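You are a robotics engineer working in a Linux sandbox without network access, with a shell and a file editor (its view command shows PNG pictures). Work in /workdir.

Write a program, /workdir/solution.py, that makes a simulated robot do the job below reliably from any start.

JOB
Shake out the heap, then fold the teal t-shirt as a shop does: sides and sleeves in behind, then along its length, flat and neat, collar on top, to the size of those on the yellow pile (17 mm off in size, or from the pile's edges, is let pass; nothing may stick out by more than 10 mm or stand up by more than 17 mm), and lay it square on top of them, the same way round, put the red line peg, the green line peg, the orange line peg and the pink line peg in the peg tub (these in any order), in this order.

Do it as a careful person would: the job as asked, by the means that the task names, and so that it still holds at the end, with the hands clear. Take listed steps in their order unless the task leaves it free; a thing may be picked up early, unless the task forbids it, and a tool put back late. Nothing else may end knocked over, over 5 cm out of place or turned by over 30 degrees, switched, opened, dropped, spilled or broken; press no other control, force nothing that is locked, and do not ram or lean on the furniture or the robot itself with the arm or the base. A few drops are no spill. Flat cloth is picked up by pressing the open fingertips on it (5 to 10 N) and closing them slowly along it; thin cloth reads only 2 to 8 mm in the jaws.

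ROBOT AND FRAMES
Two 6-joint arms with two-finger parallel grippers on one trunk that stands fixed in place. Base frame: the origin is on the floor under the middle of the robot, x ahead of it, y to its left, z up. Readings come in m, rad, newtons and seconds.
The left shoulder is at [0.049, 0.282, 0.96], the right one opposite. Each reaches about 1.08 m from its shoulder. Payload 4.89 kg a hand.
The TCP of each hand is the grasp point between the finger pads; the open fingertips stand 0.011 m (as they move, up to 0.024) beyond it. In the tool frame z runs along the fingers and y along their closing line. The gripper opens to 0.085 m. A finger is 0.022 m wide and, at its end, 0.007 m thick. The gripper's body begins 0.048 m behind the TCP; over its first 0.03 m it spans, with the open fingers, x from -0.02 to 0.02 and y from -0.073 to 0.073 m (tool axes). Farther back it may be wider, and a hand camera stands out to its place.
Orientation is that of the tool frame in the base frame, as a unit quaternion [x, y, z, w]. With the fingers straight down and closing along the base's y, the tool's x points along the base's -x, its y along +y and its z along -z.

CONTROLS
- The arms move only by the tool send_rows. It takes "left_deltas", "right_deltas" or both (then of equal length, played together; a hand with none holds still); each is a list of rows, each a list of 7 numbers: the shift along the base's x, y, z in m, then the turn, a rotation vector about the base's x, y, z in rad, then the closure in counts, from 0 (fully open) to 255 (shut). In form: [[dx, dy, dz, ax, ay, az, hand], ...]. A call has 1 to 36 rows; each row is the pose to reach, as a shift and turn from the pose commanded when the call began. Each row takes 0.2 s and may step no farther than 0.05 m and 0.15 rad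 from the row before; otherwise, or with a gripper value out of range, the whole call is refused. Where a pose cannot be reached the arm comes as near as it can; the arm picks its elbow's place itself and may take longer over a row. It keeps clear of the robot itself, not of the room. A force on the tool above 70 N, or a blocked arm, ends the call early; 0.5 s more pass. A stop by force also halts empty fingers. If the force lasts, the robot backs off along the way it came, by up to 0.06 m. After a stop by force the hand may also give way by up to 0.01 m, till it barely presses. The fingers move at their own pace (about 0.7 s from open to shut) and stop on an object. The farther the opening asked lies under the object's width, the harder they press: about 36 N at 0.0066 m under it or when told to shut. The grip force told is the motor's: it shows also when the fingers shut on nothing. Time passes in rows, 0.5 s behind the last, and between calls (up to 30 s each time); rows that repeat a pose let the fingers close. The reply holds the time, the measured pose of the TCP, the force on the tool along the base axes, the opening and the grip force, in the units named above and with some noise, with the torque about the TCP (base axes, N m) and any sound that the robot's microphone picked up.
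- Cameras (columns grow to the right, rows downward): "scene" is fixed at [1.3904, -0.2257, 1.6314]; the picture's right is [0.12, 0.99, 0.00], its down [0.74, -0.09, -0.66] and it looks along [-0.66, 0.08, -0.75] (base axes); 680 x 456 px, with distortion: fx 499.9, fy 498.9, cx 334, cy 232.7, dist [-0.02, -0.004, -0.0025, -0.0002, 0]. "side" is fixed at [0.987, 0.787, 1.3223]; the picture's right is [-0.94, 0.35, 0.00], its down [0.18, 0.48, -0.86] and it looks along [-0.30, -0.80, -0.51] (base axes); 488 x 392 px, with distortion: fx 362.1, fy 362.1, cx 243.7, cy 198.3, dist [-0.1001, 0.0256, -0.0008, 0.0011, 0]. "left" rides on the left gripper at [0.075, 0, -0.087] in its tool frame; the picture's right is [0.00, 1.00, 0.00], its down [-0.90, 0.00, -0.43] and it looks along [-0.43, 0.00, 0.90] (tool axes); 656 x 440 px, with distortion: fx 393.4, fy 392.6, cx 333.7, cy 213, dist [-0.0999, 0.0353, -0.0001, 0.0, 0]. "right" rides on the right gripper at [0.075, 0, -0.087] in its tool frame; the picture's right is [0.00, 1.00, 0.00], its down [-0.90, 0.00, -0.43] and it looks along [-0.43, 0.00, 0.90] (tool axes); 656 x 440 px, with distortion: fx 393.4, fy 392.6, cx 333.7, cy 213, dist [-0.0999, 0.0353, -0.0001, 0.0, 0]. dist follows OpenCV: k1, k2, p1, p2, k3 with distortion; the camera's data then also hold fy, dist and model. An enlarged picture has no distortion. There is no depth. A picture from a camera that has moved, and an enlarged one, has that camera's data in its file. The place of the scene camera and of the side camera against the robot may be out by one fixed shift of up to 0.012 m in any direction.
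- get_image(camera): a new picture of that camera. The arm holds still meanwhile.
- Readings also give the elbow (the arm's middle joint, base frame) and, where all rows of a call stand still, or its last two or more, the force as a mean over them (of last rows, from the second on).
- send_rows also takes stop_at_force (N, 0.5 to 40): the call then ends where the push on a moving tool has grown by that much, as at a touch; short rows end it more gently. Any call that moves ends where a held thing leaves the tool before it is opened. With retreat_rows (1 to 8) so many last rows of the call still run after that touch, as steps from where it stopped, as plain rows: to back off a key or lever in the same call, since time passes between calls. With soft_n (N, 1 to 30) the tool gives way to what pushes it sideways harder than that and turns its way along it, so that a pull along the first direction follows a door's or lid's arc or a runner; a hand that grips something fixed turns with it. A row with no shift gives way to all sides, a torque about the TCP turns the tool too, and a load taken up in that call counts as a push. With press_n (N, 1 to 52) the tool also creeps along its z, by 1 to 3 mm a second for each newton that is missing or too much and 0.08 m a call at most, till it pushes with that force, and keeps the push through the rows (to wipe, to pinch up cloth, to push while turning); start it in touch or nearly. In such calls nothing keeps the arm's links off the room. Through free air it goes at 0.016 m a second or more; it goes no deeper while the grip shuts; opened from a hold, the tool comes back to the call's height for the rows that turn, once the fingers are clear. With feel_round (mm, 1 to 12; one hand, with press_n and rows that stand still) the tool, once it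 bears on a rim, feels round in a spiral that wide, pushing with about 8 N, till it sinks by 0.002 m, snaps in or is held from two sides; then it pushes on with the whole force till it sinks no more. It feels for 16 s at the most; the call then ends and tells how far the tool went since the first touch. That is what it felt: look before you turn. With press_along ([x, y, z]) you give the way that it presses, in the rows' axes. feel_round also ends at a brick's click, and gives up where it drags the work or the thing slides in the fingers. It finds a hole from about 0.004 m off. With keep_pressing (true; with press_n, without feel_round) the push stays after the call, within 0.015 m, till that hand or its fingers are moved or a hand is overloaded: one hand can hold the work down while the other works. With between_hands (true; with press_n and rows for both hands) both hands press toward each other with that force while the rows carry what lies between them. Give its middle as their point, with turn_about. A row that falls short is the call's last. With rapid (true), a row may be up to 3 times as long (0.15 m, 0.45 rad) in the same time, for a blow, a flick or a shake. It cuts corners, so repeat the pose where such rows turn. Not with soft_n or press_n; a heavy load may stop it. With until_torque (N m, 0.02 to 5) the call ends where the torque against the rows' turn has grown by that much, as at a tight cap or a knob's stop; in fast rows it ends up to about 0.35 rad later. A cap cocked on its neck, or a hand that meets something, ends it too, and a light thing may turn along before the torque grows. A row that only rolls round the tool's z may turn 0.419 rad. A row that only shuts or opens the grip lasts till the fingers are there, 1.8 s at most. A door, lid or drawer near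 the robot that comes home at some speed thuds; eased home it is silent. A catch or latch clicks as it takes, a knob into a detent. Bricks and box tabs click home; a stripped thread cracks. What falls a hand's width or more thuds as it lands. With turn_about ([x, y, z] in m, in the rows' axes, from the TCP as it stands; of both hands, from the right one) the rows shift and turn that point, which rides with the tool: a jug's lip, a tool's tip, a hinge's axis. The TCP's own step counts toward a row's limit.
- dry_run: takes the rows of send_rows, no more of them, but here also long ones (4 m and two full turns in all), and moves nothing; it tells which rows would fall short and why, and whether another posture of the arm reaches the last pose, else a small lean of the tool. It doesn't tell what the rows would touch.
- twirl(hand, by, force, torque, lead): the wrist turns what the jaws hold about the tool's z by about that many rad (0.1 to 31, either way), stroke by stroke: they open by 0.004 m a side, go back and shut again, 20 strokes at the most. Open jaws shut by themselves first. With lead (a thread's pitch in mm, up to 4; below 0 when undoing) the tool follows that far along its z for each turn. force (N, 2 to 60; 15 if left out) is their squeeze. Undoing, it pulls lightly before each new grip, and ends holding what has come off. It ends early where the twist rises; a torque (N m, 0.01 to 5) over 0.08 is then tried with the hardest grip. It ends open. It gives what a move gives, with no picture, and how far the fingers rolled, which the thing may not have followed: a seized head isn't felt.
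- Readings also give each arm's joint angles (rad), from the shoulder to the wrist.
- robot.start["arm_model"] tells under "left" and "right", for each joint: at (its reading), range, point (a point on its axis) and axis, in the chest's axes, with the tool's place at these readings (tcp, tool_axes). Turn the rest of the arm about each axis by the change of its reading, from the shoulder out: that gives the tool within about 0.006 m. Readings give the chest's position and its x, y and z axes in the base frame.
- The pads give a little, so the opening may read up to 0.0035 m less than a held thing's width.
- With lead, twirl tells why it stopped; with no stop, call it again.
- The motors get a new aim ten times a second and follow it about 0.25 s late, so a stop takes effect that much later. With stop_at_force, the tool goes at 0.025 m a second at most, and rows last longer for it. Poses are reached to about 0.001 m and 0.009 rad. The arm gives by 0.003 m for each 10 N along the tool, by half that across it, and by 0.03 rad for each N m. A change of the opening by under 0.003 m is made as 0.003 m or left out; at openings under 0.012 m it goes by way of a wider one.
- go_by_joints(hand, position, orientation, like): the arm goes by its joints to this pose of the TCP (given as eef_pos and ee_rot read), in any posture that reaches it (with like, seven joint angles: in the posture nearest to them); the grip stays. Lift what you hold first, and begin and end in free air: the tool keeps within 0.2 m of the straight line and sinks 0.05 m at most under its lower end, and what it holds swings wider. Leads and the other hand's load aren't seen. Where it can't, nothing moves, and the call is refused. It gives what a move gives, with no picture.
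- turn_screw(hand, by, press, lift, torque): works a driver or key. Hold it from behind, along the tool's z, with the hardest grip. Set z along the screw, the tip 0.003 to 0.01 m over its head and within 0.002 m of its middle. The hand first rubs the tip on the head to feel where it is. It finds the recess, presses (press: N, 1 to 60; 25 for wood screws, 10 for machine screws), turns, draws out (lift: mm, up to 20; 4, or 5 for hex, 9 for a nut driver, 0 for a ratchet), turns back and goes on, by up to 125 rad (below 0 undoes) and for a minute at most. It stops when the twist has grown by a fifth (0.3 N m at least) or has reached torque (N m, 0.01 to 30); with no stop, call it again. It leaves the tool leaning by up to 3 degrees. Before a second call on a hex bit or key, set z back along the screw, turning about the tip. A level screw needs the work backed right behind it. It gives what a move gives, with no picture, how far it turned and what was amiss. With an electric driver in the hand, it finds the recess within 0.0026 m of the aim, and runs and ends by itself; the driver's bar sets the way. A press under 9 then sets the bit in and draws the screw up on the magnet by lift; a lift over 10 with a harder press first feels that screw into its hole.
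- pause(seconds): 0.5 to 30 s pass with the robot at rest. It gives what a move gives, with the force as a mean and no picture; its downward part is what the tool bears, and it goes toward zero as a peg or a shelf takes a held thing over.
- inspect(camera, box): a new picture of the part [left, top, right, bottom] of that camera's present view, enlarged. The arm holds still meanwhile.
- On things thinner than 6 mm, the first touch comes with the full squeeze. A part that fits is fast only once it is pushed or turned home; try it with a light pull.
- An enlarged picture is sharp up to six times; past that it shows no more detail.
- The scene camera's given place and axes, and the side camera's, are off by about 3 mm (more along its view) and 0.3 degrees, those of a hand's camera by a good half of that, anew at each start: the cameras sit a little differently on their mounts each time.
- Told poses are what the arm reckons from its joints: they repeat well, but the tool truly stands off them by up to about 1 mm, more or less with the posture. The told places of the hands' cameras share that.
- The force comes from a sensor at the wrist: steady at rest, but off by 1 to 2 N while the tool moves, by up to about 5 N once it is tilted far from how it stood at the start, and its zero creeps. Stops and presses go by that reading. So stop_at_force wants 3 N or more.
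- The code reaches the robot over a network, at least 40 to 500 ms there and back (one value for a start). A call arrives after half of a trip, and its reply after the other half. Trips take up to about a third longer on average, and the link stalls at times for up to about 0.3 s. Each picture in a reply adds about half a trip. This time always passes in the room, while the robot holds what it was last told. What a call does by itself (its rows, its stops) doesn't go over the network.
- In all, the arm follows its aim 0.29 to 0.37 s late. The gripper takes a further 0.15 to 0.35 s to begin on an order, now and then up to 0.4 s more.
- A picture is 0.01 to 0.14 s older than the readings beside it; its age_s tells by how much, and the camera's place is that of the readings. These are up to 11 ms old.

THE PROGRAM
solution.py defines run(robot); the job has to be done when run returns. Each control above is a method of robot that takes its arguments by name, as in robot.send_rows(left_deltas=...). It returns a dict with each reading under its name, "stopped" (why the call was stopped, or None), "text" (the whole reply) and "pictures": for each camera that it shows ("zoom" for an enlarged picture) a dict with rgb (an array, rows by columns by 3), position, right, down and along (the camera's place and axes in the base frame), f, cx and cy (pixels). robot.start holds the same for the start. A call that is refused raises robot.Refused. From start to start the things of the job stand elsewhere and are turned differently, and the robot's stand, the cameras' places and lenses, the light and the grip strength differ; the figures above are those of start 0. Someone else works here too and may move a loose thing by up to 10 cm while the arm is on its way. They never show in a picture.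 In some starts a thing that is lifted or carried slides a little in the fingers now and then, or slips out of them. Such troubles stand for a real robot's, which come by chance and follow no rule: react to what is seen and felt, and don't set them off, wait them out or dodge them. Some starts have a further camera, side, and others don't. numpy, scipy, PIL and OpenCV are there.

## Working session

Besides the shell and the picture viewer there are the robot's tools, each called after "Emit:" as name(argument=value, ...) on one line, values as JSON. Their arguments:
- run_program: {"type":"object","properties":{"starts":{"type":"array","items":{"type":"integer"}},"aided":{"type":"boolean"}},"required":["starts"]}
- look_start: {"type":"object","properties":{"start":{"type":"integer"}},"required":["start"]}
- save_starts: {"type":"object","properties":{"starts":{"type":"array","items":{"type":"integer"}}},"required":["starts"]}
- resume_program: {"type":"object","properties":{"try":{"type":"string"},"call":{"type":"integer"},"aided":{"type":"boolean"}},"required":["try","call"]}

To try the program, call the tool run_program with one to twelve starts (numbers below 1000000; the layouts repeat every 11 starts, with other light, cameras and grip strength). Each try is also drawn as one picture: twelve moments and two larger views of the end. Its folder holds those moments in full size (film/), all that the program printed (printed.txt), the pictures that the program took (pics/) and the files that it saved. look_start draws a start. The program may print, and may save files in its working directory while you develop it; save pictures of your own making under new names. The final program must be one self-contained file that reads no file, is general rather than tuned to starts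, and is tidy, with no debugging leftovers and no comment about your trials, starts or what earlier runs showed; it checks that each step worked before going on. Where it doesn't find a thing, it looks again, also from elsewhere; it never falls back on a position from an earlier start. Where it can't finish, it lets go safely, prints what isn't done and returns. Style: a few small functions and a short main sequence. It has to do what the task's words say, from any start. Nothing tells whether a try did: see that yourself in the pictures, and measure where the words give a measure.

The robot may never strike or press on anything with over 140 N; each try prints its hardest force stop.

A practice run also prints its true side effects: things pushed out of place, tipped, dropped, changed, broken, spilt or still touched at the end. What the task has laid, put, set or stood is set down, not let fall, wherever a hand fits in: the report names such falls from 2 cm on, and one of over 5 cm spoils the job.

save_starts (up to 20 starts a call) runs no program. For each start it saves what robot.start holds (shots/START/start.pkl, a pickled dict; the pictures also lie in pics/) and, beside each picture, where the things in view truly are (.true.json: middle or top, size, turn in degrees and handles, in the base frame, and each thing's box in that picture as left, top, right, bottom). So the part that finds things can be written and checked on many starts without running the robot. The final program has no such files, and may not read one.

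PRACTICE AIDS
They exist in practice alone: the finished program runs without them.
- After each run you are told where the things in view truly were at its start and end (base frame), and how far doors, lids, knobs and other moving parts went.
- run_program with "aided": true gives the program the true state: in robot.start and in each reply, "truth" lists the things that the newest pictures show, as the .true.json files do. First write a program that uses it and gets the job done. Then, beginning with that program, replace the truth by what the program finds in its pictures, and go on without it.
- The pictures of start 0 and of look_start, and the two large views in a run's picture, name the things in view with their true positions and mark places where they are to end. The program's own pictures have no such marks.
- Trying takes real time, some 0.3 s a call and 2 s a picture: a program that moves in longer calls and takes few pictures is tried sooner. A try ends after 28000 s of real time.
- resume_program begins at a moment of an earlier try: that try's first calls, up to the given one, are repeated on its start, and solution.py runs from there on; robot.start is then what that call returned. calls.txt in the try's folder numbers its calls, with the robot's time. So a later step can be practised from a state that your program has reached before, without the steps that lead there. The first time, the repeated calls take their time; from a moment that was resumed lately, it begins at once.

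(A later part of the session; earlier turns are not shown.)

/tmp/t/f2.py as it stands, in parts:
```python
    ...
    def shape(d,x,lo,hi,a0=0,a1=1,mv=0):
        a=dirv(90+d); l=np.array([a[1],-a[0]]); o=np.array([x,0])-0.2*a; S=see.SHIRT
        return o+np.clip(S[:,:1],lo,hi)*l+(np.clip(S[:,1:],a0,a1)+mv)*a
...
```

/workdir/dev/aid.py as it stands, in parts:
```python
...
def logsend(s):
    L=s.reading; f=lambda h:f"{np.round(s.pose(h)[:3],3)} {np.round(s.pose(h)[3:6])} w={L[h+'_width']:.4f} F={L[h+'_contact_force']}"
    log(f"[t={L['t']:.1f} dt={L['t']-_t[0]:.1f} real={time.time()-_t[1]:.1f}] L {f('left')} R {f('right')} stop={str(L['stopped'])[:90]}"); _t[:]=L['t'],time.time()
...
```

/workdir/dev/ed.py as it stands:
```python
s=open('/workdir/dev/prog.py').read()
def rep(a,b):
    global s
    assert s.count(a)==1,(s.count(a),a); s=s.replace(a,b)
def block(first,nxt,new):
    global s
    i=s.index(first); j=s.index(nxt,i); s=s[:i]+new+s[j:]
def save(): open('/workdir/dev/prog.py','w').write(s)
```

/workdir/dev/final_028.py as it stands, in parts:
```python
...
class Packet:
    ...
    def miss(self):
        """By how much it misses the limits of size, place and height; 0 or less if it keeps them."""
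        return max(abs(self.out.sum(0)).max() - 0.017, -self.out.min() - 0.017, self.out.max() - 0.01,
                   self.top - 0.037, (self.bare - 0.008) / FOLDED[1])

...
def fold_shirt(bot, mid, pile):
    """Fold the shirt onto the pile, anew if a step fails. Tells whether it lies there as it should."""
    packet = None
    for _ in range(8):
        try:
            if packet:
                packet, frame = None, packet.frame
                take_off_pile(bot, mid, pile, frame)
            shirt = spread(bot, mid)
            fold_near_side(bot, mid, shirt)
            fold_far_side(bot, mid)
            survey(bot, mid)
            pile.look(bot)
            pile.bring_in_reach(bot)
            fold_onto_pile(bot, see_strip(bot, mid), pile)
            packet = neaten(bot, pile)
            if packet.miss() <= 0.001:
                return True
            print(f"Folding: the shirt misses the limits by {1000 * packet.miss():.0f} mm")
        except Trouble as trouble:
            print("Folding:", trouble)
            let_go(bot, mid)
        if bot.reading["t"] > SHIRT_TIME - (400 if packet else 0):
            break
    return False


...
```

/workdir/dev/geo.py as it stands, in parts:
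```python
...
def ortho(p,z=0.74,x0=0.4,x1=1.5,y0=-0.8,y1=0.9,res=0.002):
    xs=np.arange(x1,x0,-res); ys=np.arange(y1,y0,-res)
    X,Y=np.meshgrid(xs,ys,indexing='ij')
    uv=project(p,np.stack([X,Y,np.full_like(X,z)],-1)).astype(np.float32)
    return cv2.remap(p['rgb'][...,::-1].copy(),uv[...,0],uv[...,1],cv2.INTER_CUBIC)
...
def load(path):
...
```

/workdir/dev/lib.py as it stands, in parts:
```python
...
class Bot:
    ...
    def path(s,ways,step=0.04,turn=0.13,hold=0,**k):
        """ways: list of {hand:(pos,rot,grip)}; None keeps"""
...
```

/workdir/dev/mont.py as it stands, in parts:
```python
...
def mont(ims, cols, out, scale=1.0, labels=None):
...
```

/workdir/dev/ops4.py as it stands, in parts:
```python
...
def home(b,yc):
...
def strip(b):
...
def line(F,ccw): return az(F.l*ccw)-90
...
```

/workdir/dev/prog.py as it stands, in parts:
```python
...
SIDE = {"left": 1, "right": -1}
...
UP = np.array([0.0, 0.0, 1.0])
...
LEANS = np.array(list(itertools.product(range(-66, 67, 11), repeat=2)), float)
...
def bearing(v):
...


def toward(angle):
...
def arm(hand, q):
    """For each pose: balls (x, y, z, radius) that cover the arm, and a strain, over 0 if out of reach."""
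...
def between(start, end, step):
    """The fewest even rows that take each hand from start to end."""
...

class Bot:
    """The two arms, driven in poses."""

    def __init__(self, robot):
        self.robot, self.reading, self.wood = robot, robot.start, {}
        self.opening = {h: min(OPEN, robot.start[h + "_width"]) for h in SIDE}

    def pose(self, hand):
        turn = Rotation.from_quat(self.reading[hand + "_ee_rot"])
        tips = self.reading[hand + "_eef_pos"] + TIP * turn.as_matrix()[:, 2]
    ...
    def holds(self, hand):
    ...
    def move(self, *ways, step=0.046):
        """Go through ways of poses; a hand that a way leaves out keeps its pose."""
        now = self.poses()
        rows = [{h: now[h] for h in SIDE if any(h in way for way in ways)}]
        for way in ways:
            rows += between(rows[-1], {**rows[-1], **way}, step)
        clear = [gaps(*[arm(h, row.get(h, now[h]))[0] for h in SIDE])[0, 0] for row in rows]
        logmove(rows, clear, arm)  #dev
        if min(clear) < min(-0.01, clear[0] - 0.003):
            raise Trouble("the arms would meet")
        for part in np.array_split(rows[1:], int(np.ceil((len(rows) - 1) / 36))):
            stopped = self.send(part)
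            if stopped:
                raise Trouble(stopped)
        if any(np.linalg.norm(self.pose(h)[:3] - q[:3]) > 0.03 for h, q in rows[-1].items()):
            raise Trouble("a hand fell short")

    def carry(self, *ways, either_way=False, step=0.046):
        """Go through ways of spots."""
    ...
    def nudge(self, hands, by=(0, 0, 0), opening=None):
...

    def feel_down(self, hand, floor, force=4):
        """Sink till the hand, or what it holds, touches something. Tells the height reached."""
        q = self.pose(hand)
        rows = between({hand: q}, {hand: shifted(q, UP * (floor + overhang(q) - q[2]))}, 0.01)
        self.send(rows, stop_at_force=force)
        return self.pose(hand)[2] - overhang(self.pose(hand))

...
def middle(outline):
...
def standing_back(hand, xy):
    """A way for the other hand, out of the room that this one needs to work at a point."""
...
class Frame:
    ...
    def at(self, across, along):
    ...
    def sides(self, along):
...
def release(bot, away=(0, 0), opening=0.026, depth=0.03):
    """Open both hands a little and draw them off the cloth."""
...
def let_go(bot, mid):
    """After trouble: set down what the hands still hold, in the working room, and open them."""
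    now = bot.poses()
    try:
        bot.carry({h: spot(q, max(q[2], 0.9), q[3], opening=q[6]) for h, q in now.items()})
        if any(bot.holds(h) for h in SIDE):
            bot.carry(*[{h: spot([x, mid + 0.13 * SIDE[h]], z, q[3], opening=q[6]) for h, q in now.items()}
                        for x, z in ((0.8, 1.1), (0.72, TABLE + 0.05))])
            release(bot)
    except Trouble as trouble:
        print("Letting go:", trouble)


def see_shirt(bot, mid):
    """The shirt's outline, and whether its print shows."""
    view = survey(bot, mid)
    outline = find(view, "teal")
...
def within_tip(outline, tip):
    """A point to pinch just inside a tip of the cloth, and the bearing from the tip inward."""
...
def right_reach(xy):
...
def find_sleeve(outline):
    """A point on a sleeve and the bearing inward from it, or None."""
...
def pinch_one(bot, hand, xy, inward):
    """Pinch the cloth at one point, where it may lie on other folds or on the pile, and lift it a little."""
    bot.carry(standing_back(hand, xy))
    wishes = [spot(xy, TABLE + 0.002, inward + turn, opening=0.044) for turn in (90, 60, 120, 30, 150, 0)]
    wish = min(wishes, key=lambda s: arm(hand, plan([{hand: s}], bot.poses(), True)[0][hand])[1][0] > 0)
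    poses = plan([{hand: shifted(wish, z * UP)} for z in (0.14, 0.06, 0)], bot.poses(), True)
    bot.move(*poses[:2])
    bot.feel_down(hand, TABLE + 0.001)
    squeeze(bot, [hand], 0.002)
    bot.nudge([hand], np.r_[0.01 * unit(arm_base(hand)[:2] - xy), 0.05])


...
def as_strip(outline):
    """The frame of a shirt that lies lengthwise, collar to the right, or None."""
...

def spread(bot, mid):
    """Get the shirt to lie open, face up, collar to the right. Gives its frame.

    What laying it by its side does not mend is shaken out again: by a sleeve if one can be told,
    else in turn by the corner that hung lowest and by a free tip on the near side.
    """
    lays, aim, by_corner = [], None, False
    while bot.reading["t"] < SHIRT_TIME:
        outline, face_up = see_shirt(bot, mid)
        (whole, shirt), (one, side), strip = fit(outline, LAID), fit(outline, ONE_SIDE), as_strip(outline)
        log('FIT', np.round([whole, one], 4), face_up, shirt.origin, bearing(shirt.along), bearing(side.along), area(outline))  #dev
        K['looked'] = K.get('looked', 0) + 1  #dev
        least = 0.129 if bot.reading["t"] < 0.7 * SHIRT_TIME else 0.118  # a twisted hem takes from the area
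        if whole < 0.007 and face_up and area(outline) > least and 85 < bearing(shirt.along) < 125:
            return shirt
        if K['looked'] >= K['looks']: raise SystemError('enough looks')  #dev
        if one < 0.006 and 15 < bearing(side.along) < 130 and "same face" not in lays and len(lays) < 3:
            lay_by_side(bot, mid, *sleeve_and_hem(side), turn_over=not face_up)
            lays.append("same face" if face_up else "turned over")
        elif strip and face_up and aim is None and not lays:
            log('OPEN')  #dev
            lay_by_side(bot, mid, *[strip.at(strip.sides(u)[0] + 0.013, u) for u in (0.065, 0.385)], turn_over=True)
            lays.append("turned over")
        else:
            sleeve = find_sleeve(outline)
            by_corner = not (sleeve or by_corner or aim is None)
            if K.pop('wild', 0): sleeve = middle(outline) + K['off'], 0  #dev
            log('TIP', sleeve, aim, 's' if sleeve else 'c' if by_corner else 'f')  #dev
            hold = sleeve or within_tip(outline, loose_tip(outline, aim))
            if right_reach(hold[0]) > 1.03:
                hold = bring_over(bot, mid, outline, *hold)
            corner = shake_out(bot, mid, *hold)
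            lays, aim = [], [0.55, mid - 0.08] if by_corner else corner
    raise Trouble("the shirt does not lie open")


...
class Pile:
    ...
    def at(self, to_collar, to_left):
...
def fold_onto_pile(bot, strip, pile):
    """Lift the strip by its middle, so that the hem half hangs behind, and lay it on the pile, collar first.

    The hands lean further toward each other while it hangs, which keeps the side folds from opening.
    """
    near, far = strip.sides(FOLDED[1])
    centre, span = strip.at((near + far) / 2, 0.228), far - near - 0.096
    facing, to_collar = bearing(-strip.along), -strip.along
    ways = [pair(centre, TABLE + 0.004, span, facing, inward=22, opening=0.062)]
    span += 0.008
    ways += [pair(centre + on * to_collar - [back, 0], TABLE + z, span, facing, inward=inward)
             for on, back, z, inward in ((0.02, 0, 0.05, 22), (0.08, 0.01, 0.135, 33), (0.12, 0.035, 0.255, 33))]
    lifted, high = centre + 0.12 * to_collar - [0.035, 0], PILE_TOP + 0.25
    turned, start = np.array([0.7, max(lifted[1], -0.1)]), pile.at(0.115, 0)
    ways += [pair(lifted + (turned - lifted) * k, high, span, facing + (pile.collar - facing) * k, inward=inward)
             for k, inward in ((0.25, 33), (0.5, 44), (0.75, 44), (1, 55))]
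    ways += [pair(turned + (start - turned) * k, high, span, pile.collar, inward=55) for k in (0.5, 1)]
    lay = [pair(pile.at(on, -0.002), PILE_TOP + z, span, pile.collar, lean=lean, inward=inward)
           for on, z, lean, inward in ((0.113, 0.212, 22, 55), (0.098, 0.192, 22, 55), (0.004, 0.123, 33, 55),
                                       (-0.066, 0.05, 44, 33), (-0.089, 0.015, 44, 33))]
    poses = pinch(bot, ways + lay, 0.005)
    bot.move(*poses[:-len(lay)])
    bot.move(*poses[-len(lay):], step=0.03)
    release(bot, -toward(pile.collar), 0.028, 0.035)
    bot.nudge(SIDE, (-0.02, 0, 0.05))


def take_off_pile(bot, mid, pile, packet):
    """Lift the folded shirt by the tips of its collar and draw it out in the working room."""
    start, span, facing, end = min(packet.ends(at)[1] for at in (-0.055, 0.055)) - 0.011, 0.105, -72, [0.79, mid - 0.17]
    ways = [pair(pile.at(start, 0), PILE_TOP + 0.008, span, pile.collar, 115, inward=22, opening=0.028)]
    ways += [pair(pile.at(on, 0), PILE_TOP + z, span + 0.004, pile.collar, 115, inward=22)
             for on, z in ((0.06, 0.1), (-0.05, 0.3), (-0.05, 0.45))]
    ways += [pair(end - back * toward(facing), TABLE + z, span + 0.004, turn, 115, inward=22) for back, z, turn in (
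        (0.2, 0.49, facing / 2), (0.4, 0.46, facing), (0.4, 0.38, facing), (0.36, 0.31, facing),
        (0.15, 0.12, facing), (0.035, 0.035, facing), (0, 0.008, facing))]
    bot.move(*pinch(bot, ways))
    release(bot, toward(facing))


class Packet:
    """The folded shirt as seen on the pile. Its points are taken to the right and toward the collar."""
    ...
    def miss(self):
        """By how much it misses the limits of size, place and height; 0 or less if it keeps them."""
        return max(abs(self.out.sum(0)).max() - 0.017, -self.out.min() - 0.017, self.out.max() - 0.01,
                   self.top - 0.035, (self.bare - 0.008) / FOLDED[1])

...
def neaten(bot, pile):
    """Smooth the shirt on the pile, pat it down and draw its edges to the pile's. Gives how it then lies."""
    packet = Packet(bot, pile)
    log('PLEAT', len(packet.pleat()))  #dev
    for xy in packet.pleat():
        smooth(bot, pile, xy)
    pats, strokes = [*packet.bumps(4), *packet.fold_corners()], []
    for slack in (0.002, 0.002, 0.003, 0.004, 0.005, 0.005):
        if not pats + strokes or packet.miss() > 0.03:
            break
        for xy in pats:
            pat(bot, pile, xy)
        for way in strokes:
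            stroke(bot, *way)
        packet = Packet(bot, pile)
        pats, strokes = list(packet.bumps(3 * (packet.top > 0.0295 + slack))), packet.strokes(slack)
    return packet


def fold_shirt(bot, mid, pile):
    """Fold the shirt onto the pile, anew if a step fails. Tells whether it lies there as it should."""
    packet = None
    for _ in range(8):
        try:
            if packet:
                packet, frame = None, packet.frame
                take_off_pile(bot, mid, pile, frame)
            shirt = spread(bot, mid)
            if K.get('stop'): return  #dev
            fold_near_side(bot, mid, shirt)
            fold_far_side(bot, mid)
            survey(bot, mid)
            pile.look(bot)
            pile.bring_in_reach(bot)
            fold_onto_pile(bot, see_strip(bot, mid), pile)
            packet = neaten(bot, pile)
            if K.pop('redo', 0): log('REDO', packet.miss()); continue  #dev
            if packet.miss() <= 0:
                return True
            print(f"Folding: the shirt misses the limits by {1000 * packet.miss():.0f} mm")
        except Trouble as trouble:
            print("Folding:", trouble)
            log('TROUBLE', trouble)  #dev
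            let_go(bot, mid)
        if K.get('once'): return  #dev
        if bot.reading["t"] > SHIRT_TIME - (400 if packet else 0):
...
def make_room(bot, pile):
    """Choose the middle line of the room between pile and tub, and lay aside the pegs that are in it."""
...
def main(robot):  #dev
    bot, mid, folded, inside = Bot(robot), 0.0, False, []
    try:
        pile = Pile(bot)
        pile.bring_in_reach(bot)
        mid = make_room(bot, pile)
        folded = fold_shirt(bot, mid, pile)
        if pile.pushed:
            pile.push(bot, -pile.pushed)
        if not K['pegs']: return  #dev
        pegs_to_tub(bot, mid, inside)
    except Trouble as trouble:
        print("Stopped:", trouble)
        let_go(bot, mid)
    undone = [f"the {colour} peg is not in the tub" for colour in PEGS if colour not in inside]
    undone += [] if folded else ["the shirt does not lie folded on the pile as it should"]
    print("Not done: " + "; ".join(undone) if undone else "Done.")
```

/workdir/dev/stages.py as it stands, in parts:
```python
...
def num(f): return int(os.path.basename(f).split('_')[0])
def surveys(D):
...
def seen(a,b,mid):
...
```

```bash
cd /workdir && for n in 862 866; do echo == $n; grep -v '^pic' runs/030_start$n/log.txt | grep -B9 -m2 '^TROUBLE' | cut -c1-235; done; echo; grep -v '^pic' runs/030_start862/log.txt | tail -22 | cut -c1-235
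```

```text
== 862
PLAN 4192 {'right': '-92/22/-11 -92/0/-55 -92/0/-55'}
[t=139.1 dt=5.2 real=4.7] L [0.55  0.423 1.137] [ 0. -0. -0.] w=0.0851 F=[0.3, -0.5, 0.1] R [0.944 0.023 0.81 ] [-93.  -0. -55.] w=0.0439 F=[1.2, 0.9, 1.5] stop=None
[t=142.8 dt=3.7 real=15.2] L [0.55  0.423 1.137] [ 0. -0. -0.] w=0.0851 F=[0.5, -0.5, 0.3] R [0.944 0.023 0.75 ] [-93.  -0. -55.] w=0.0439 F=[0.8, -0.3, 3.8] stop=stopped in row 7 (right hand): the force on the tool changed by as much 
[t=145.3 dt=2.5 real=18.3] L [0.55  0.423 1.137] [ 0. -0. -0.] w=0.0851 F=[0.3, -0.4, -0.1] R [0.945 0.022 0.751] [-93.   0. -55.] w=0.0050 F=[0.6, 0.7, 7.9] stop=None
PINCH 0 0.002 [0.005]
[t=147.1 dt=1.8 real=12.4] L [0.55  0.423 1.137] [ 0. -0. -0.] w=0.0851 F=[0.4, -0.3, -0.1] R [0.935 0.017 0.798] [-93.  -0. -55.] w=0.0033 F=[1.4, 0.8, 2.2] stop=None
PLAN 1041 {'right': '0/22/0 0/44/0 0/55/0'}
UNREACH move 0.049
[t=148.6 dt=1.5 real=10.2] L [0.55  0.423 1.137] [ 0. -0. -0.] w=0.0851 F=[0.3, -0.3, 0.3] R [0.92  0.011 0.832] [-77.   4. -45.] w=0.0033 F=[0.8, 1.2, 1.3] stop=None
TROUBLE a hand fell short
--
[t=470.0 dt=1.2 real=12.0] L [0.549 0.4   1.14 ] [180.  -0. -11.] w=0.0851 F=[0.4, -0.8, 0.6] R [ 0.969 -0.053  0.796] [75. -0. 44.] w=0.0040 F=[0.3, 0.0, 1.4] stop=None
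PLAN 1051 {'right': '0/33/0 0/44/0 0/55/0'}
[t=475.5 dt=5.5 real=52.2] L [0.549 0.4   1.14 ] [180.  -0. -11.] w=0.0851 F=[0.3, -0.9, 0.5] R [0.76  0.222 1.204] [-0. 55. -0.] w=0.0036 F=[0.5, 1.2, 0.9] stop=None
[t=478.6 dt=3.1 real=27.9] L [0.549 0.4   1.14 ] [180.  -0. -11.] w=0.0851 F=[0.2, -1.4, 0.9] R [0.76  0.221 1.204] [-0. 55.  0.] w=0.0036 F=[0.4, 0.7, 0.8] stop=None
PLAN 987 {'right': '0/55/0 0/44/0 0/11/0 0/0/0'}
[t=482.0 dt=3.4 real=34.1] L [0.55 0.4  1.14] [180.  -0. -11.] w=0.0851 F=[0.3, -0.9, 0.9] R [ 0.76  -0.147  0.857] [-0.  0. -0.] w=0.0036 F=[0.2, 1.0, 0.0] stop=None
PLAN 740 {'left': '180/-33/0'}
UNREACH move 0.03
[t=483.2 dt=1.2 real=12.0] L [0.592 0.359 1.125] [180. -10.  -7.] w=0.0851 F=[-0.1, -0.3, 1.0] R [ 0.76  -0.148  0.857] [-0.  0. -0.] w=0.0036 F=[-0.1, 0.4, 0.5] stop=None
TROUBLE a hand fell short
== 866
PLAN 3634 {'right': '-99/22/-11 -99/0/-44 -99/0/-55'}
[t=142.3 dt=4.8 real=3.6] L [0.55  0.4   1.137] [ 0.  0. -0.] w=0.0847 F=[0.6, -0.1, 0.0] R [ 0.968 -0.008  0.808] [-99.  -0. -44.] w=0.0445 F=[-1.7, -1.5, 1.3] stop=None
[t=145.8 dt=3.5 real=8.0] L [0.55  0.4   1.138] [ 0.  0. -0.] w=0.0847 F=[0.3, -0.1, 0.2] R [ 0.968 -0.008  0.749] [-99.  -0. -44.] w=0.0445 F=[-2.2, -2.0, 3.6] stop=None
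[t=147.9 dt=2.1 real=12.3] L [0.55  0.4   1.138] [ 0.  0. -0.] w=0.0847 F=[0.6, -0.1, -0.2] R [ 0.969 -0.01   0.75 ] [-99.  -0. -44.] w=0.0041 F=[-0.3, -1.7, 8.6] stop=None
PINCH 0 0.002 [0.0041]
[t=149.4 dt=1.5 real=9.5] L [0.55  0.4   1.137] [ 0.  0. -0.] w=0.0847 F=[0.6, -0.3, 0.1] R [ 0.959 -0.013  0.795] [-99.  -0. -44.] w=0.0041 F=[-1.8, -2.0, 0.8] stop=None
PLAN 741 {'right': '0/22/0 0/33/0 0/22/11'}
UNREACH move 0.04
[t=151.1 dt=1.7 real=11.8] L [0.55  0.4   1.137] [ 0.  0. -0.] w=0.0847 F=[0.5, -0.2, 0.1] R [ 0.943 -0.02   0.83 ] [-82.   4. -36.] w=0.0041 F=[-1.9, -1.8, 0.5] stop=None
TROUBLE a hand fell short
--
PLAN 2553 {'right': '-67/11/0 -67/0/-44 -67/0/-33'}
[t=770.9 dt=4.5 real=5.2] L [0.551 0.57  1.137] [-0. -0. -0.] w=0.0853 F=[0.1, -0.5, 0.5] R [0.791 0.169 0.808] [-68.  -0. -44.] w=0.0435 F=[-3.0, -2.1, 2.3] stop=None
[t=774.7 dt=3.8 real=15.8] L [0.551 0.57  1.137] [-0. -0. -0.] w=0.0853 F=[-0.1, -0.5, 0.6] R [0.792 0.169 0.751] [-68.  -0. -44.] w=0.0435 F=[-3.2, -2.1, 3.5] stop=stopped in row 7 (right hand): the force on the tool changed by as muc
[t=776.8 dt=2.1 real=15.4] L [0.551 0.57  1.137] [-0. -0. -0.] w=0.0853 F=[-0.3, -0.3, 0.6] R [0.792 0.168 0.752] [-67.   0. -44.] w=0.0071 F=[-4.0, -2.0, 8.9] stop=None
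PINCH 0 0.002 [0.0071]
[t=778.3 dt=1.5 real=11.9] L [0.551 0.57  1.137] [-0. -0. -0.] w=0.0853 F=[-0.2, -0.3, 0.5] R [0.784 0.162 0.798] [-68.  -0. -44.] w=0.0068 F=[-2.8, -2.6, 1.6] stop=None
PLAN 856 {'right': '0/11/0 0/33/11 0/22/11'}
UNREACH move 0.034
[t=780.1 dt=1.8 real=14.5] L [0.551 0.57  1.137] [-0. -0. -0.] w=0.0853 F=[0.1, -0.1, 0.2] R [0.776 0.156 0.842] [-52.   3. -34.] w=0.0068 F=[-2.4, -1.6, 0.8] stop=None
TROUBLE a hand fell short

[t=496.7 dt=1.0 real=1.5] L [0.738 0.285 1.006] [-166.   45.    0.] w=0.0851 F=[0.1, -2.0, -0.4] R [ 0.731 -0.034  0.915] [-0.  0. -0.] w=0.0851 F=[-0.2, 0.8, 0.6] stop=None
PLAN 679 {'left': '-166/0/0 -166/0/0', 'right': '0/0/0 0/0/0'}
UNREACH move 0.03
[t=497.7 dt=1.0 real=1.8] L [0.737 0.287 1.006] [-167.   44.    0.] w=0.0851 F=[-0.1, -2.1, 0.0] R [ 0.731 -0.035  0.913] [-0.  0. -0.] w=0.0851 F=[0.5, -0.1, 0.2] stop=None
TROUBLE a hand fell short
PLAN 824 {'left': '-166/0/-11', 'right': '0/0/0'}
UNREACH move 0.03
[t=498.7 dt=1.0 real=1.6] L [0.737 0.288 1.004] [-168.   43.   -0.] w=0.0851 F=[0.4, -2.0, 0.3] R [ 0.731 -0.034  0.911] [0. 0. 0.] w=0.0851 F=[0.6, 0.2, 0.3] stop=None
PLAN 881 {'left': '-167/-11/0 -167/-11/0', 'right': '0/0/0 0/0/0'}
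UNREACH move 0.03
[t=499.7 dt=1.0 real=2.2] L [0.736 0.289 1.005] [-168.   41.   -0.] w=0.0851 F=[0.3, -2.0, -0.1] R [ 0.731 -0.035  0.909] [0. 0. 0.] w=0.0851 F=[0.1, 0.4, 0.4] stop=None
TROUBLE a hand fell short
PLAN 820 {'left': '-168/-11/0', 'right': '0/0/0'}
UNREACH move 0.03
[t=500.7 dt=1.0 real=1.4] L [0.736 0.291 1.005] [-169.   39.   -0.] w=0.0851 F=[0.2, -2.1, 0.2] R [ 0.731 -0.034  0.907] [0. 0. 0.] w=0.0851 F=[0.9, 0.2, 0.9] stop=None
PLAN 825 {'left': '-168/-11/0 -168/-11/0', 'right': '0/0/0 0/0/0'}
UNREACH move 0.03
[t=501.7 dt=1.0 real=1.8] L [0.735 0.291 1.005] [-169.   38.   -0.] w=0.0851 F=[-0.1, -1.9, -0.1] R [ 0.731 -0.034  0.905] [0. 0. 0.] w=0.0851 F=[0.4, -0.6, 1.0] stop=None
TROUBLE a hand fell short
PLAN 768 {'left': '-169/-11/0', 'right': '0/0/0'}
UNREACH move 0.03
[t=502.7 dt=1.0 real=2.1] L [0.735 0.293 1.004] [-170.   35.   -0.] w=0.0851 F=[-0.2, -2.1, 0.1] R [ 0.731 -0.034  0.903] [0. 0. 0.] w=0.0851 F=[0.9, 0.7, 0.4] stop=None
```

```bash
cd /workdir && cat dev/surv.py; for d in runs/026* runs/027* runs/030*; do echo ${d: -3} $(grep -E '^UNREACH move' $d/log.txt | awk '{print $3}' | head -8); done | awk 'NF>1' | tr '\n' ';'; cat > dev/after.py <<'EOF'
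"""surveys after the first packet: python3 after.py N runs"""
import sys; sys.path.insert(0,'/workdir/dev')
from stages import *
N=int(sys.argv[1]); A=[];L=[]
for D in sorted(sum([glob.glob(f'/workdir/runs/{a}*') for a in sys.argv[2:]],[])):
    n=int(D.split('start')[-1]); V=surveys(D); T=open(D+'/log.txt').read().splitlines()
    pics=sorted(glob.glob(D+'/pics/*right.png'),key=num)[-sum(l.startswith('pic right') for l in T):]
    e=[i for i,l in enumerate(T) if l.startswith('REDO')]; k0=num(pics[sum(l.startswith('pic right') for l in T[:e[0]])-1]) if e and 'ALL' not in os.environ else 0
    V=[v for v in V if v[3]>k0][int(os.environ.get('SKIP',0)):][:N]
    for a,b,mid,k in V:
        bx=(0.53,1.1,mid-0.3,mid+0.3); r=float(os.environ.get('RES',0.003)); ia,ib=[ortho(p,0.746,*bx,r) for p in(a,b)]; ia[:,ia.shape[1]//2:]=ib[:,ia.shape[1]//2:]
        A.append(ia); L.append(f'{n}.{k}')
    for _ in range(N-len(V)): A.append(np.zeros((10,10,3),np.uint8)); L.append('')
mont(A,N,'/workdir/v/a.png',1,L)
EOF
python3 dev/after.py 8 030_start861 030_start863 030_start868 030_start869 030_start866 030_start865
```

```text
"""survey pictures that go with log lines, true corners marked: python3 surv.py TAG index cols run..."""
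import sys,glob,ast,os; sys.path.insert(0,'/workdir/dev')
from geo import *; from mont import *
def at(D,tag,idx,truth=False):
    T=open(D+'/log.txt').read().splitlines(); e=[i for i,l in enumerate(T) if l.startswith(tag+' ')]; out=[]
    for i in (e if idx=='all' else [e[int(j)] for j in idx.split(',') if int(j)<len(e)]):
        k=[sum(l.startswith('pic '+c) for l in T[:i]) for c in('left','right')]
        out.append([load(sorted(glob.glob(D+f'/pics/*{c}.png'))[j]) for c,j in zip(('left','right'),k)])
        if truth: out[-1].append([t for t in ast.literal_eval([l for l in T[:i] if l.startswith('pic ')][-1].split(' ',2)[2]) if 'teal' in t['name']])
    return out
def fused(l,r,S,res=0.002):
    mid=(l['position'][1]+r['position'][1])/2
    im=np.hstack([top(l,0.746,(0.54,1.13,mid,mid+0.3),res,False),top(r,0.746,(0.54,1.13,mid-0.3,mid),res,False)])
    im=np.uint8(255*(im/255.)**0.8)
    for j,p in enumerate(S[0]['own_corners'] if S else []): cv2.circle(im,(int((mid+0.3-p[1])/res),int((1.13-p[0])/res)),3,(255,0,255) if j<2 else (0,255,255),-1)
    return im
if __name__=='__main__':
    A=[];L=[]
    for D in sorted(sum([glob.glob(f'/workdir/runs/{a}') for a in sys.argv[4:]],[])):
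        for tag,idx in zip(sys.argv[1].split('+'),sys.argv[2].split('+')):
            for j,(l,r,S) in enumerate(at(D,tag,idx,True)):
                A.append(fused(l,r,S,float(os.environ.get('RES',0.002)))); L.append(D.split('start')[-1]+'.'+str(j))
    mont(A,int(sys.argv[3]),'/workdir/v/a.png',1,L)
808 0.056;841 0.017;848 0.024;860 0.011;862 0.049 0.03 0.024 0.03 0.026 0.019 0.027 0.03;866 0.04 0.008 0.034;868 0.011;
```

View /workdir/v/a.png

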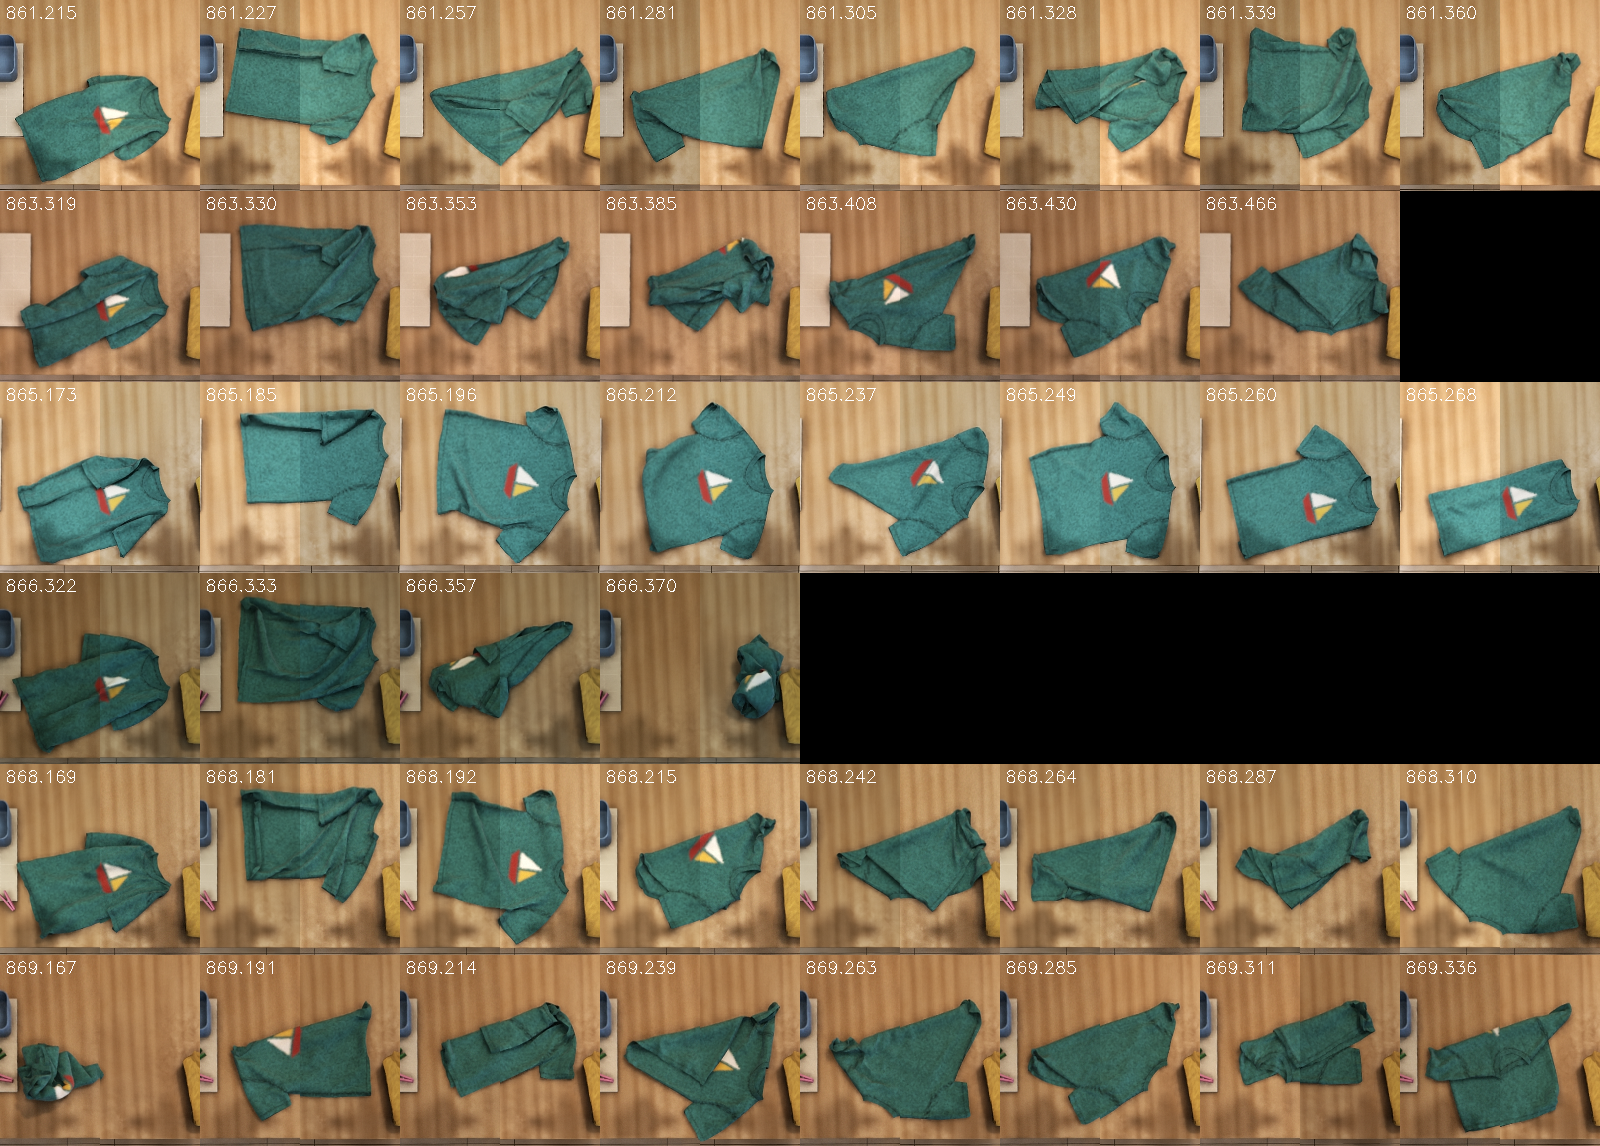

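```bash
cd /workdir && python3 -c "
import pickle; s=pickle.load(open('shots/0/start.pkl','rb')); print([k for k in s]); print(s['left_joint angles'])" ; cat > /tmp/t/so.py <<'EOF'
import sys; sys.path.insert(0,'/workdir/dev')
from stages import *
import ast
A=[];L=[]
for D in sorted(glob.glob('/workdir/runs/030*')):
    n=int(D.split('start')[-1]); V=surveys(D); T=open(D+'/log.txt').read().splitlines()
    pics=sorted(glob.glob(D+'/pics/*right.png'),key=num)[-sum(l.startswith('pic right') for l in T):]
    e=[i for i,l in enumerate(T) if l.startswith('REDO')]
    if not e: continue
    k0=num(pics[sum(l.startswith('pic right') for l in T[:e[0]])-1])
    a,b,mid,k=[v for v in V if v[3]>k0][0]
    f=[i for i,l in enumerate(T) if l.startswith('FIT ') and i>e[0]][0]
    tr=[t for t in ast.literal_eval([l for l in T[:f] if l.startswith('pic ')][-1].split(' ',2)[2]) if 'teal' in t['name']]
    r=0.0016; bx=(0.53,1.0,mid-0.26,mid+0.3); ia,ib=[ortho(p,0.746,*bx,r) for p in(a,b)]; ia[:,ia.shape[1]//2:]=ib[:,ia.shape[1]//2:]
    ia=np.uint8(255*(ia/255.)**0.75); px=lambda p:(int((bx[3]-p[1])/r),int((bx[1]-p[0])/r))
    for j,p in enumerate(tr[0]['own_corners']): cv2.circle(ia,px(p),4,(255,0,255) if j<2 else (0,255,255),-1)
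    o=seen(a,b,mid)[1]; st=S.as_strip(o)
    if st:
        P=st.points; ch=P[:,1]<0.26; tip=o[np.argmax(P@[1,0.35]-9*~ch)]; xy,inw=S.within_tip(o,tip); cv2.circle(ia,px(tip),4,(0,0,255),1); cv2.circle(ia,px(xy),5,(255,255,255),1)
        print(n,[round(st.sides(u)[1]*1e3) for u in(0.1,0.15,0.2,0.25,0.3,0.35)],round(np.ptp(st.sides(0.15))*1e3),round(np.ptp(st.sides(0.3))*1e3),S.right_reach(xy).round(2))
    A.append(ia); L.append(str(n))
mont(A,4,'/workdir/v/a.png',1,L)
EOF
python3 /tmp/t/so.py
```

```text
['stopped', 'text', 't', 'left_eef_pos', 'left_ee_rot', 'left_contact_force', 'left_wrist_torque', 'left_width', 'left_gripper_force', 'left_joint angles', 'left_elbow', 'right_eef_pos', 'right_ee_rot', 'right_contact_force', 'right_wrist_torque', 'right_width', 'right_gripper_force', 'right_joint angles', 'right_elbow', 'chest position', 'chest axes', 'pictures', 'arm_model']
[0.08, -0.065, 0.0, 1.871, 1.808, 1.571, 0.08]
860 [121, 127, 128, 111, 108, 113] 255 208 0.95
861 [114, 132, 110, 115, 118, 120] 266 217 0.94
863 [129, 128, 124, 82, 71, 63] 256 171 1.0
865 [127, 148, 155, 152, 146, 139] 287 256 0.92
866 [117, 143, 123, 83, 89, 94] 295 217 0.95
867 [136, 136, 132, 128, 135, 138] 266 217 0.96
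868 [123, 148, 113, 122, 131, 142] 288 234 0.9
```

View /workdir/v/a.png

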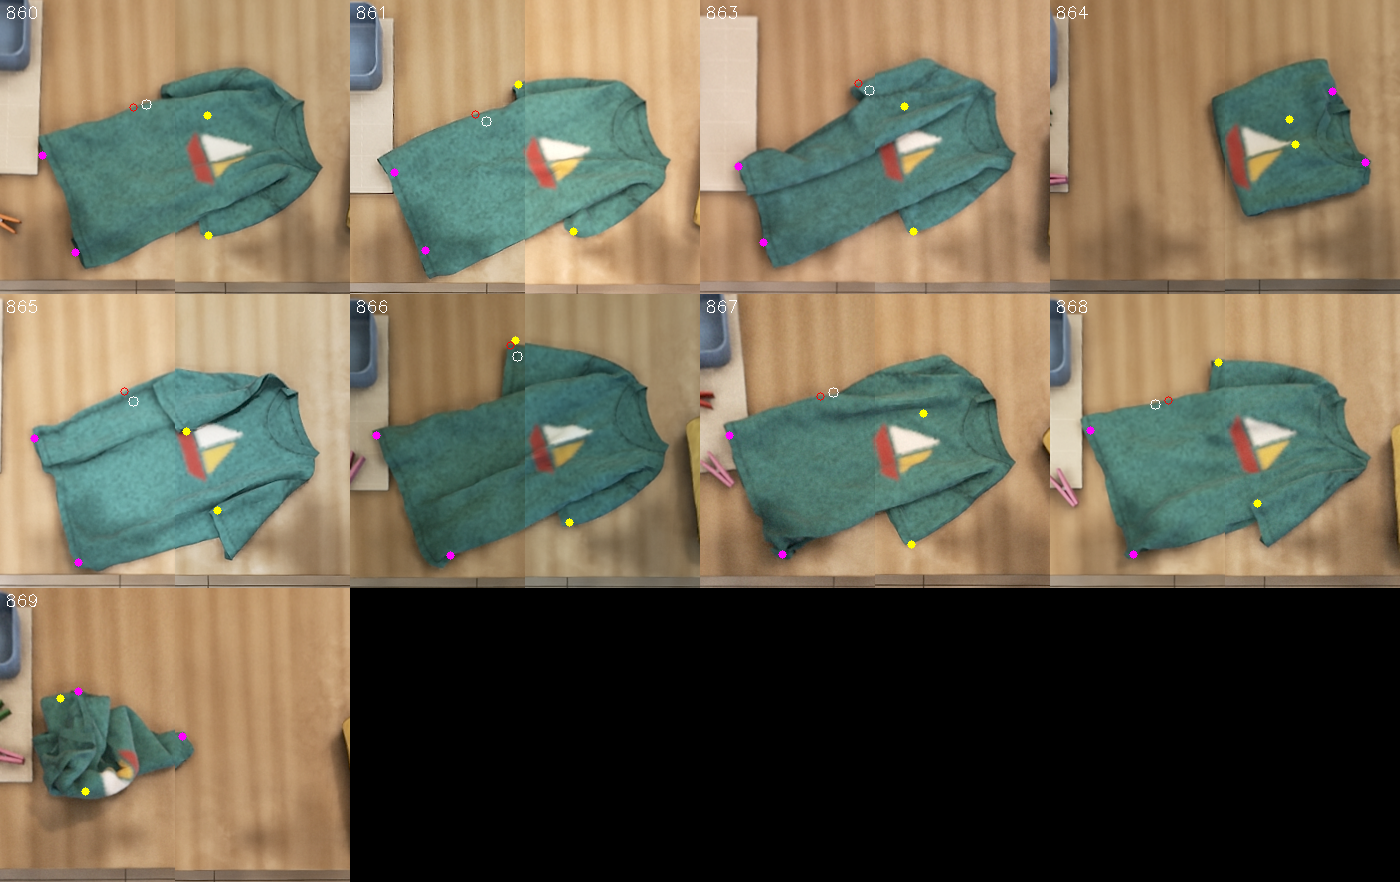

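```bash
cd /workdir && cp dev/prog.py dev/prog_030.py && cat > /tmp/t/e2.py <<'EOF'
exec(open('/workdir/dev/ed.py').read())
rep('''class Bot:
''','''def eased(hand, q):
    """The pose itself or, if it is well out of reach, the nearest lean that the arm can take there."""
    if arm(hand, q)[1][0] < 0.012:
        return q
    log('EASED', hand, np.round(q, 3))  #dev
    leans = q + np.pad(LEANS / 2, ((0, 0), (4, 1)))
    return leans[np.argmin(np.hypot(*LEANS.T) + 1e4 * np.maximum(0, arm(hand, leans)[1]))]


class Bot:
''')
rep('''        rows = [{h: now[h] for h in SIDE if any(h in way for way in ways)}]
        for way in ways:
            rows += between(rows[-1], {**rows[-1], **way}, step)
''','''        rows = [{h: now[h] for h in SIDE if any(h in way for way in ways)}]
        for way in ways:
            for row in between(rows[-1], {**rows[-1], **way}, step):
                rows += between(rows[-1], {h: eased(h, q) for h, q in row.items()}, step)
''')
rep('''    def feel_down(self''','''    def go_home(self, hand):
        """Bring an arm back to its first posture, by its joints."""
        position, orientation, joints = [self.robot.start[hand + k] for k in ("_eef_pos", "_ee_rot", "_joint angles")]
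        try:
            self.reading = self.robot.go_by_joints(hand=hand, position=position, orientation=orientation, like=joints)
            logsend(self)  #dev
        except self.robot.Refused as refusal:
            print("Going home:", refusal)

    def feel_down(self''')
rep('''    """After trouble: set down what the hands still hold, in the working room, and open them."""
''','''    """After trouble: set down what the hands still hold, in the working room, and bring the arms home."""
''')
rep('''            release(bot)
    except Trouble as trouble:
        print("Letting go:", trouble)
''','''            release(bot)
            bot.nudge(SIDE, 0.1 * UP)
    except Trouble as trouble:
        print("Letting go:", trouble)
    for hand in sorted(SIDE, key=lambda h: -SIDE[h] * bot.pose(h)[1]):
        if not bot.holds(hand) and bot.pose(hand)[2] > 0.86:
            bot.go_home(hand)
''')
rep("    bot.carry(standing_back(hand, xy))\n","    bot.move(standing_back(hand, xy))\n")
rep('''def spread(bot, mid):''','''def poking_sleeve(strip):
    """A point on a sleeve that sticks out beside the strip and the bearing inward from it, or None."""
    places = np.arange(0.11, 0.27, 0.005)
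    edges = np.array([strip.sides(u) for u in places]) * [-1, 1]
    steps = edges[4:-5] - edges[9:]
    k, side = np.unravel_index(steps.argmax(), steps.shape)
    if steps.max() < 0.025:
        return None
    return strip.at((2 * side - 1) * (edges[k, side] - 0.013), places[k]), bearing(-strip.along)


def spread(bot, mid):''')
rep('''        if one < 0.006 and 15''','''        unfolding = strip and face_up and aim is None and not lays
        sleeve = (unfolding and poking_sleeve(strip)) or find_sleeve(outline)
        if one < 0.006 and 15''')
rep('''        elif strip and face_up and aim is None and not lays:''','''        elif unfolding and not sleeve:''')
rep('''            sleeve = find_sleeve(outline)
            by_corner''','''            by_corner''')
rep('''            if K.pop('wild', 0): sleeve = middle(outline) + K['off'], 0  #dev
''','')
rep("self.top - 0.035,","self.top - 0.037,")
rep("if packet.miss() <= 0:","if packet.miss() <= 0.001:")
rep("for slack in (0.002, 0.002, 0.003, 0.004, 0.005, 0.005):\n","for slack in (0.002, 0.002, 0.003, 0.004, *[0.005] * 5):\n")
rep("""        packet = Packet(bot, pile)
        pats, strokes = list(""","""        packet = Packet(bot, pile)
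        if K.get('redo'): break  #dev
        pats, strokes = list(""")
rep("pile.at(on, -0.002)","pile.at(on, 0)")
rep("            if K.get('stop'): return  #dev\n","            if K.get('stop') and not K.get('redo'): return  #dev\n")
rep("        mid = make_room(bot, pile)\n","        mid = make_room(bot, pile)\n        if K.get('home'): let_go(bot, mid)  #dev\n")
save()
EOF
python3 /tmp/t/e2.py && cat > /tmp/t/so2.py <<'EOF'
import sys; sys.path.insert(0,'/workdir/dev')
import os; os.chdir('/tmp/t')
from stages import *
import prog as P
A=[];L=[]
for D in sorted(glob.glob('/workdir/runs/030*')):
    n=int(D.split('start')[-1]); V=surveys(D); T=open(D+'/log.txt').read().splitlines()
    pics=sorted(glob.glob(D+'/pics/*right.png'),key=num)[-sum(l.startswith('pic right') for l in T):]
    e=[i for i,l in enumerate(T) if l.startswith('REDO')]
    if not e: continue
    k0=num(pics[sum(l.startswith('pic right') for l in T[:e[0]])-1])
    a,b,mid,k=[v for v in V if v[3]>k0][0]
    r=0.002; bx=(0.53,1.0,mid-0.26,mid+0.3); ia,ib=[ortho(p,0.746,*bx,r) for p in(a,b)]; ia[:,ia.shape[1]//2:]=ib[:,ia.shape[1]//2:]
    ia=np.uint8(255*(ia/255.)**0.75); px=lambda p:(int((bx[3]-p[1])/r),int((bx[1]-p[0])/r))
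    o=seen(a,b,mid)[1]; st=P.as_strip(o); h=st and P.poking_sleeve(st)
    if h: cv2.line(ia,px(h[0]-0.022*P.toward(h[1])),px(h[0]+0.022*P.toward(h[1])),(0,0,255),2)
    if st: A.append(ia); L.append(str(n))
mont(A,4,'/workdir/v/a.png',1,L)
# the moves that fell short
for q0,q1 in (([0.935,0.017,0.798,-93,0,-55,0],[0.89,-0.005,0.994,0,22,0,0]),([0.959,-0.013,0.795,-99,0,-44,0],[0.89,-0.045,0.994,0,22,0,0]),([0.784,0.162,0.798,-68,0,-44,0],[0.745,0.13,0.994,0,11,0,0])):
    rows=[{'right':np.array(q0,float)}]; raw=P.between(rows[0],{'right':np.array(q1,float)},0.046)
    for row in raw: rows+=P.between(rows[-1],{h:P.eased(h,q) for h,q in row.items()},0.046)
    f=lambda R:P.arm('right',np.array([r['right'] for r in R]))[1].max().round(3)
    print(len(raw),f(raw),len(rows)-1,f(rows))
EOF
python3 /tmp/t/so2.py
```

```text
14 0.063 19 -0.001
14 0.046 18 0.01
11 0.028 14 0.011
```

View /workdir/v/a.png

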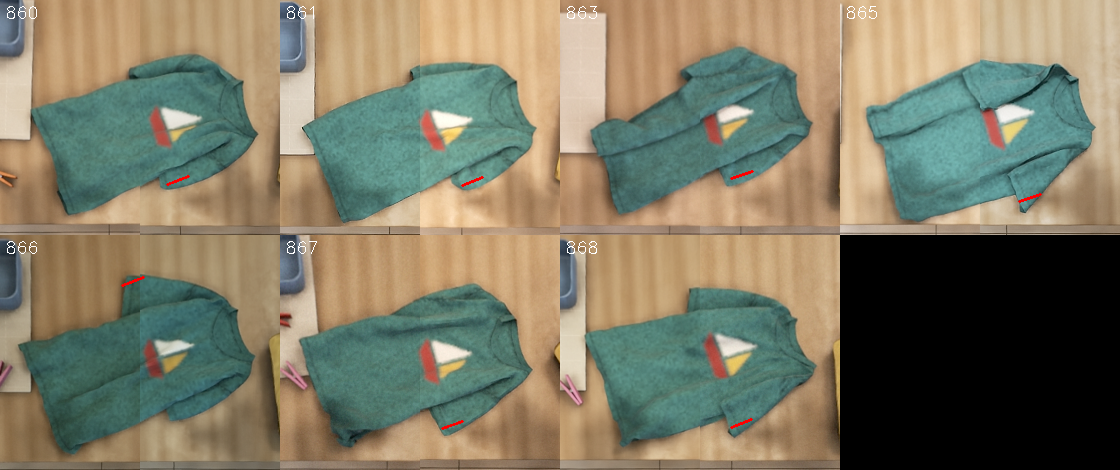

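```bash
cd /workdir && cat > dev/knobs.py <<'EOF'
BASE=dict(looks=10,pegs=0,once=0,stop=1,redo=1)
def vary(n): return dict(home=1) if n in(871,874,877) else {}
EOF
cp dev/prog.py solution.py; cd /tmp/t; rm -f log.txt; SCRIPT=diag,flat,half,strip,packet,strip,down,diag,flat timeout 500 python3 /workdir/dev/sim.py 870 872 873 875 876 878 879 880 2>&1 | tail; grep -E '^(UNREACH move|CLO|Tra|TRO|=====|EASED|REDO|OPEN|TIP)' log.txt | cut -c1-90 | tr '\n' ';'
```

```text
===== 870;TIP None None f;REDO -0.005002199818509877;OPEN;=====T 330 10 [] (array([ 0.746, -0.199]), 3.0);===== 872;TIP None None f;REDO -0.005002199818509877;OPEN;=====T 331 10 [] (array([ 0.726, -0.279]), -13.0);===== 873;TIP None None f;REDO -0.005002199818509877;OPEN;=====T 312 9 [] (array([ 0.7 , -0.21]), 4.0);===== 875;TIP None None f;REDO -0.005002199818509877;OPEN;=====T 294 9 [] (array([ 0.706, -0.416]), 8.0);===== 876;TIP None None f;REDO -0.005002199818509877;OPEN;=====T 313 9 [] (array([ 0.72, -0.38]), 6.0);===== 878;TIP None None f;REDO -0.005002199818509877;OPEN;=====T 331 9 [] (array([ 0.717, -0.303]), 25.0);===== 879;TIP None None f;REDO -0.005002199818509877;OPEN;=====T 312 9 [] (array([ 0.691, -0.411]), 1.0);===== 880;TIP None None f;REDO -0.005002199818509877;OPEN;=====T 317 9 [] (array([ 0.71816963, -0.51692642]), np.float64(-5.157223701477051));
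```

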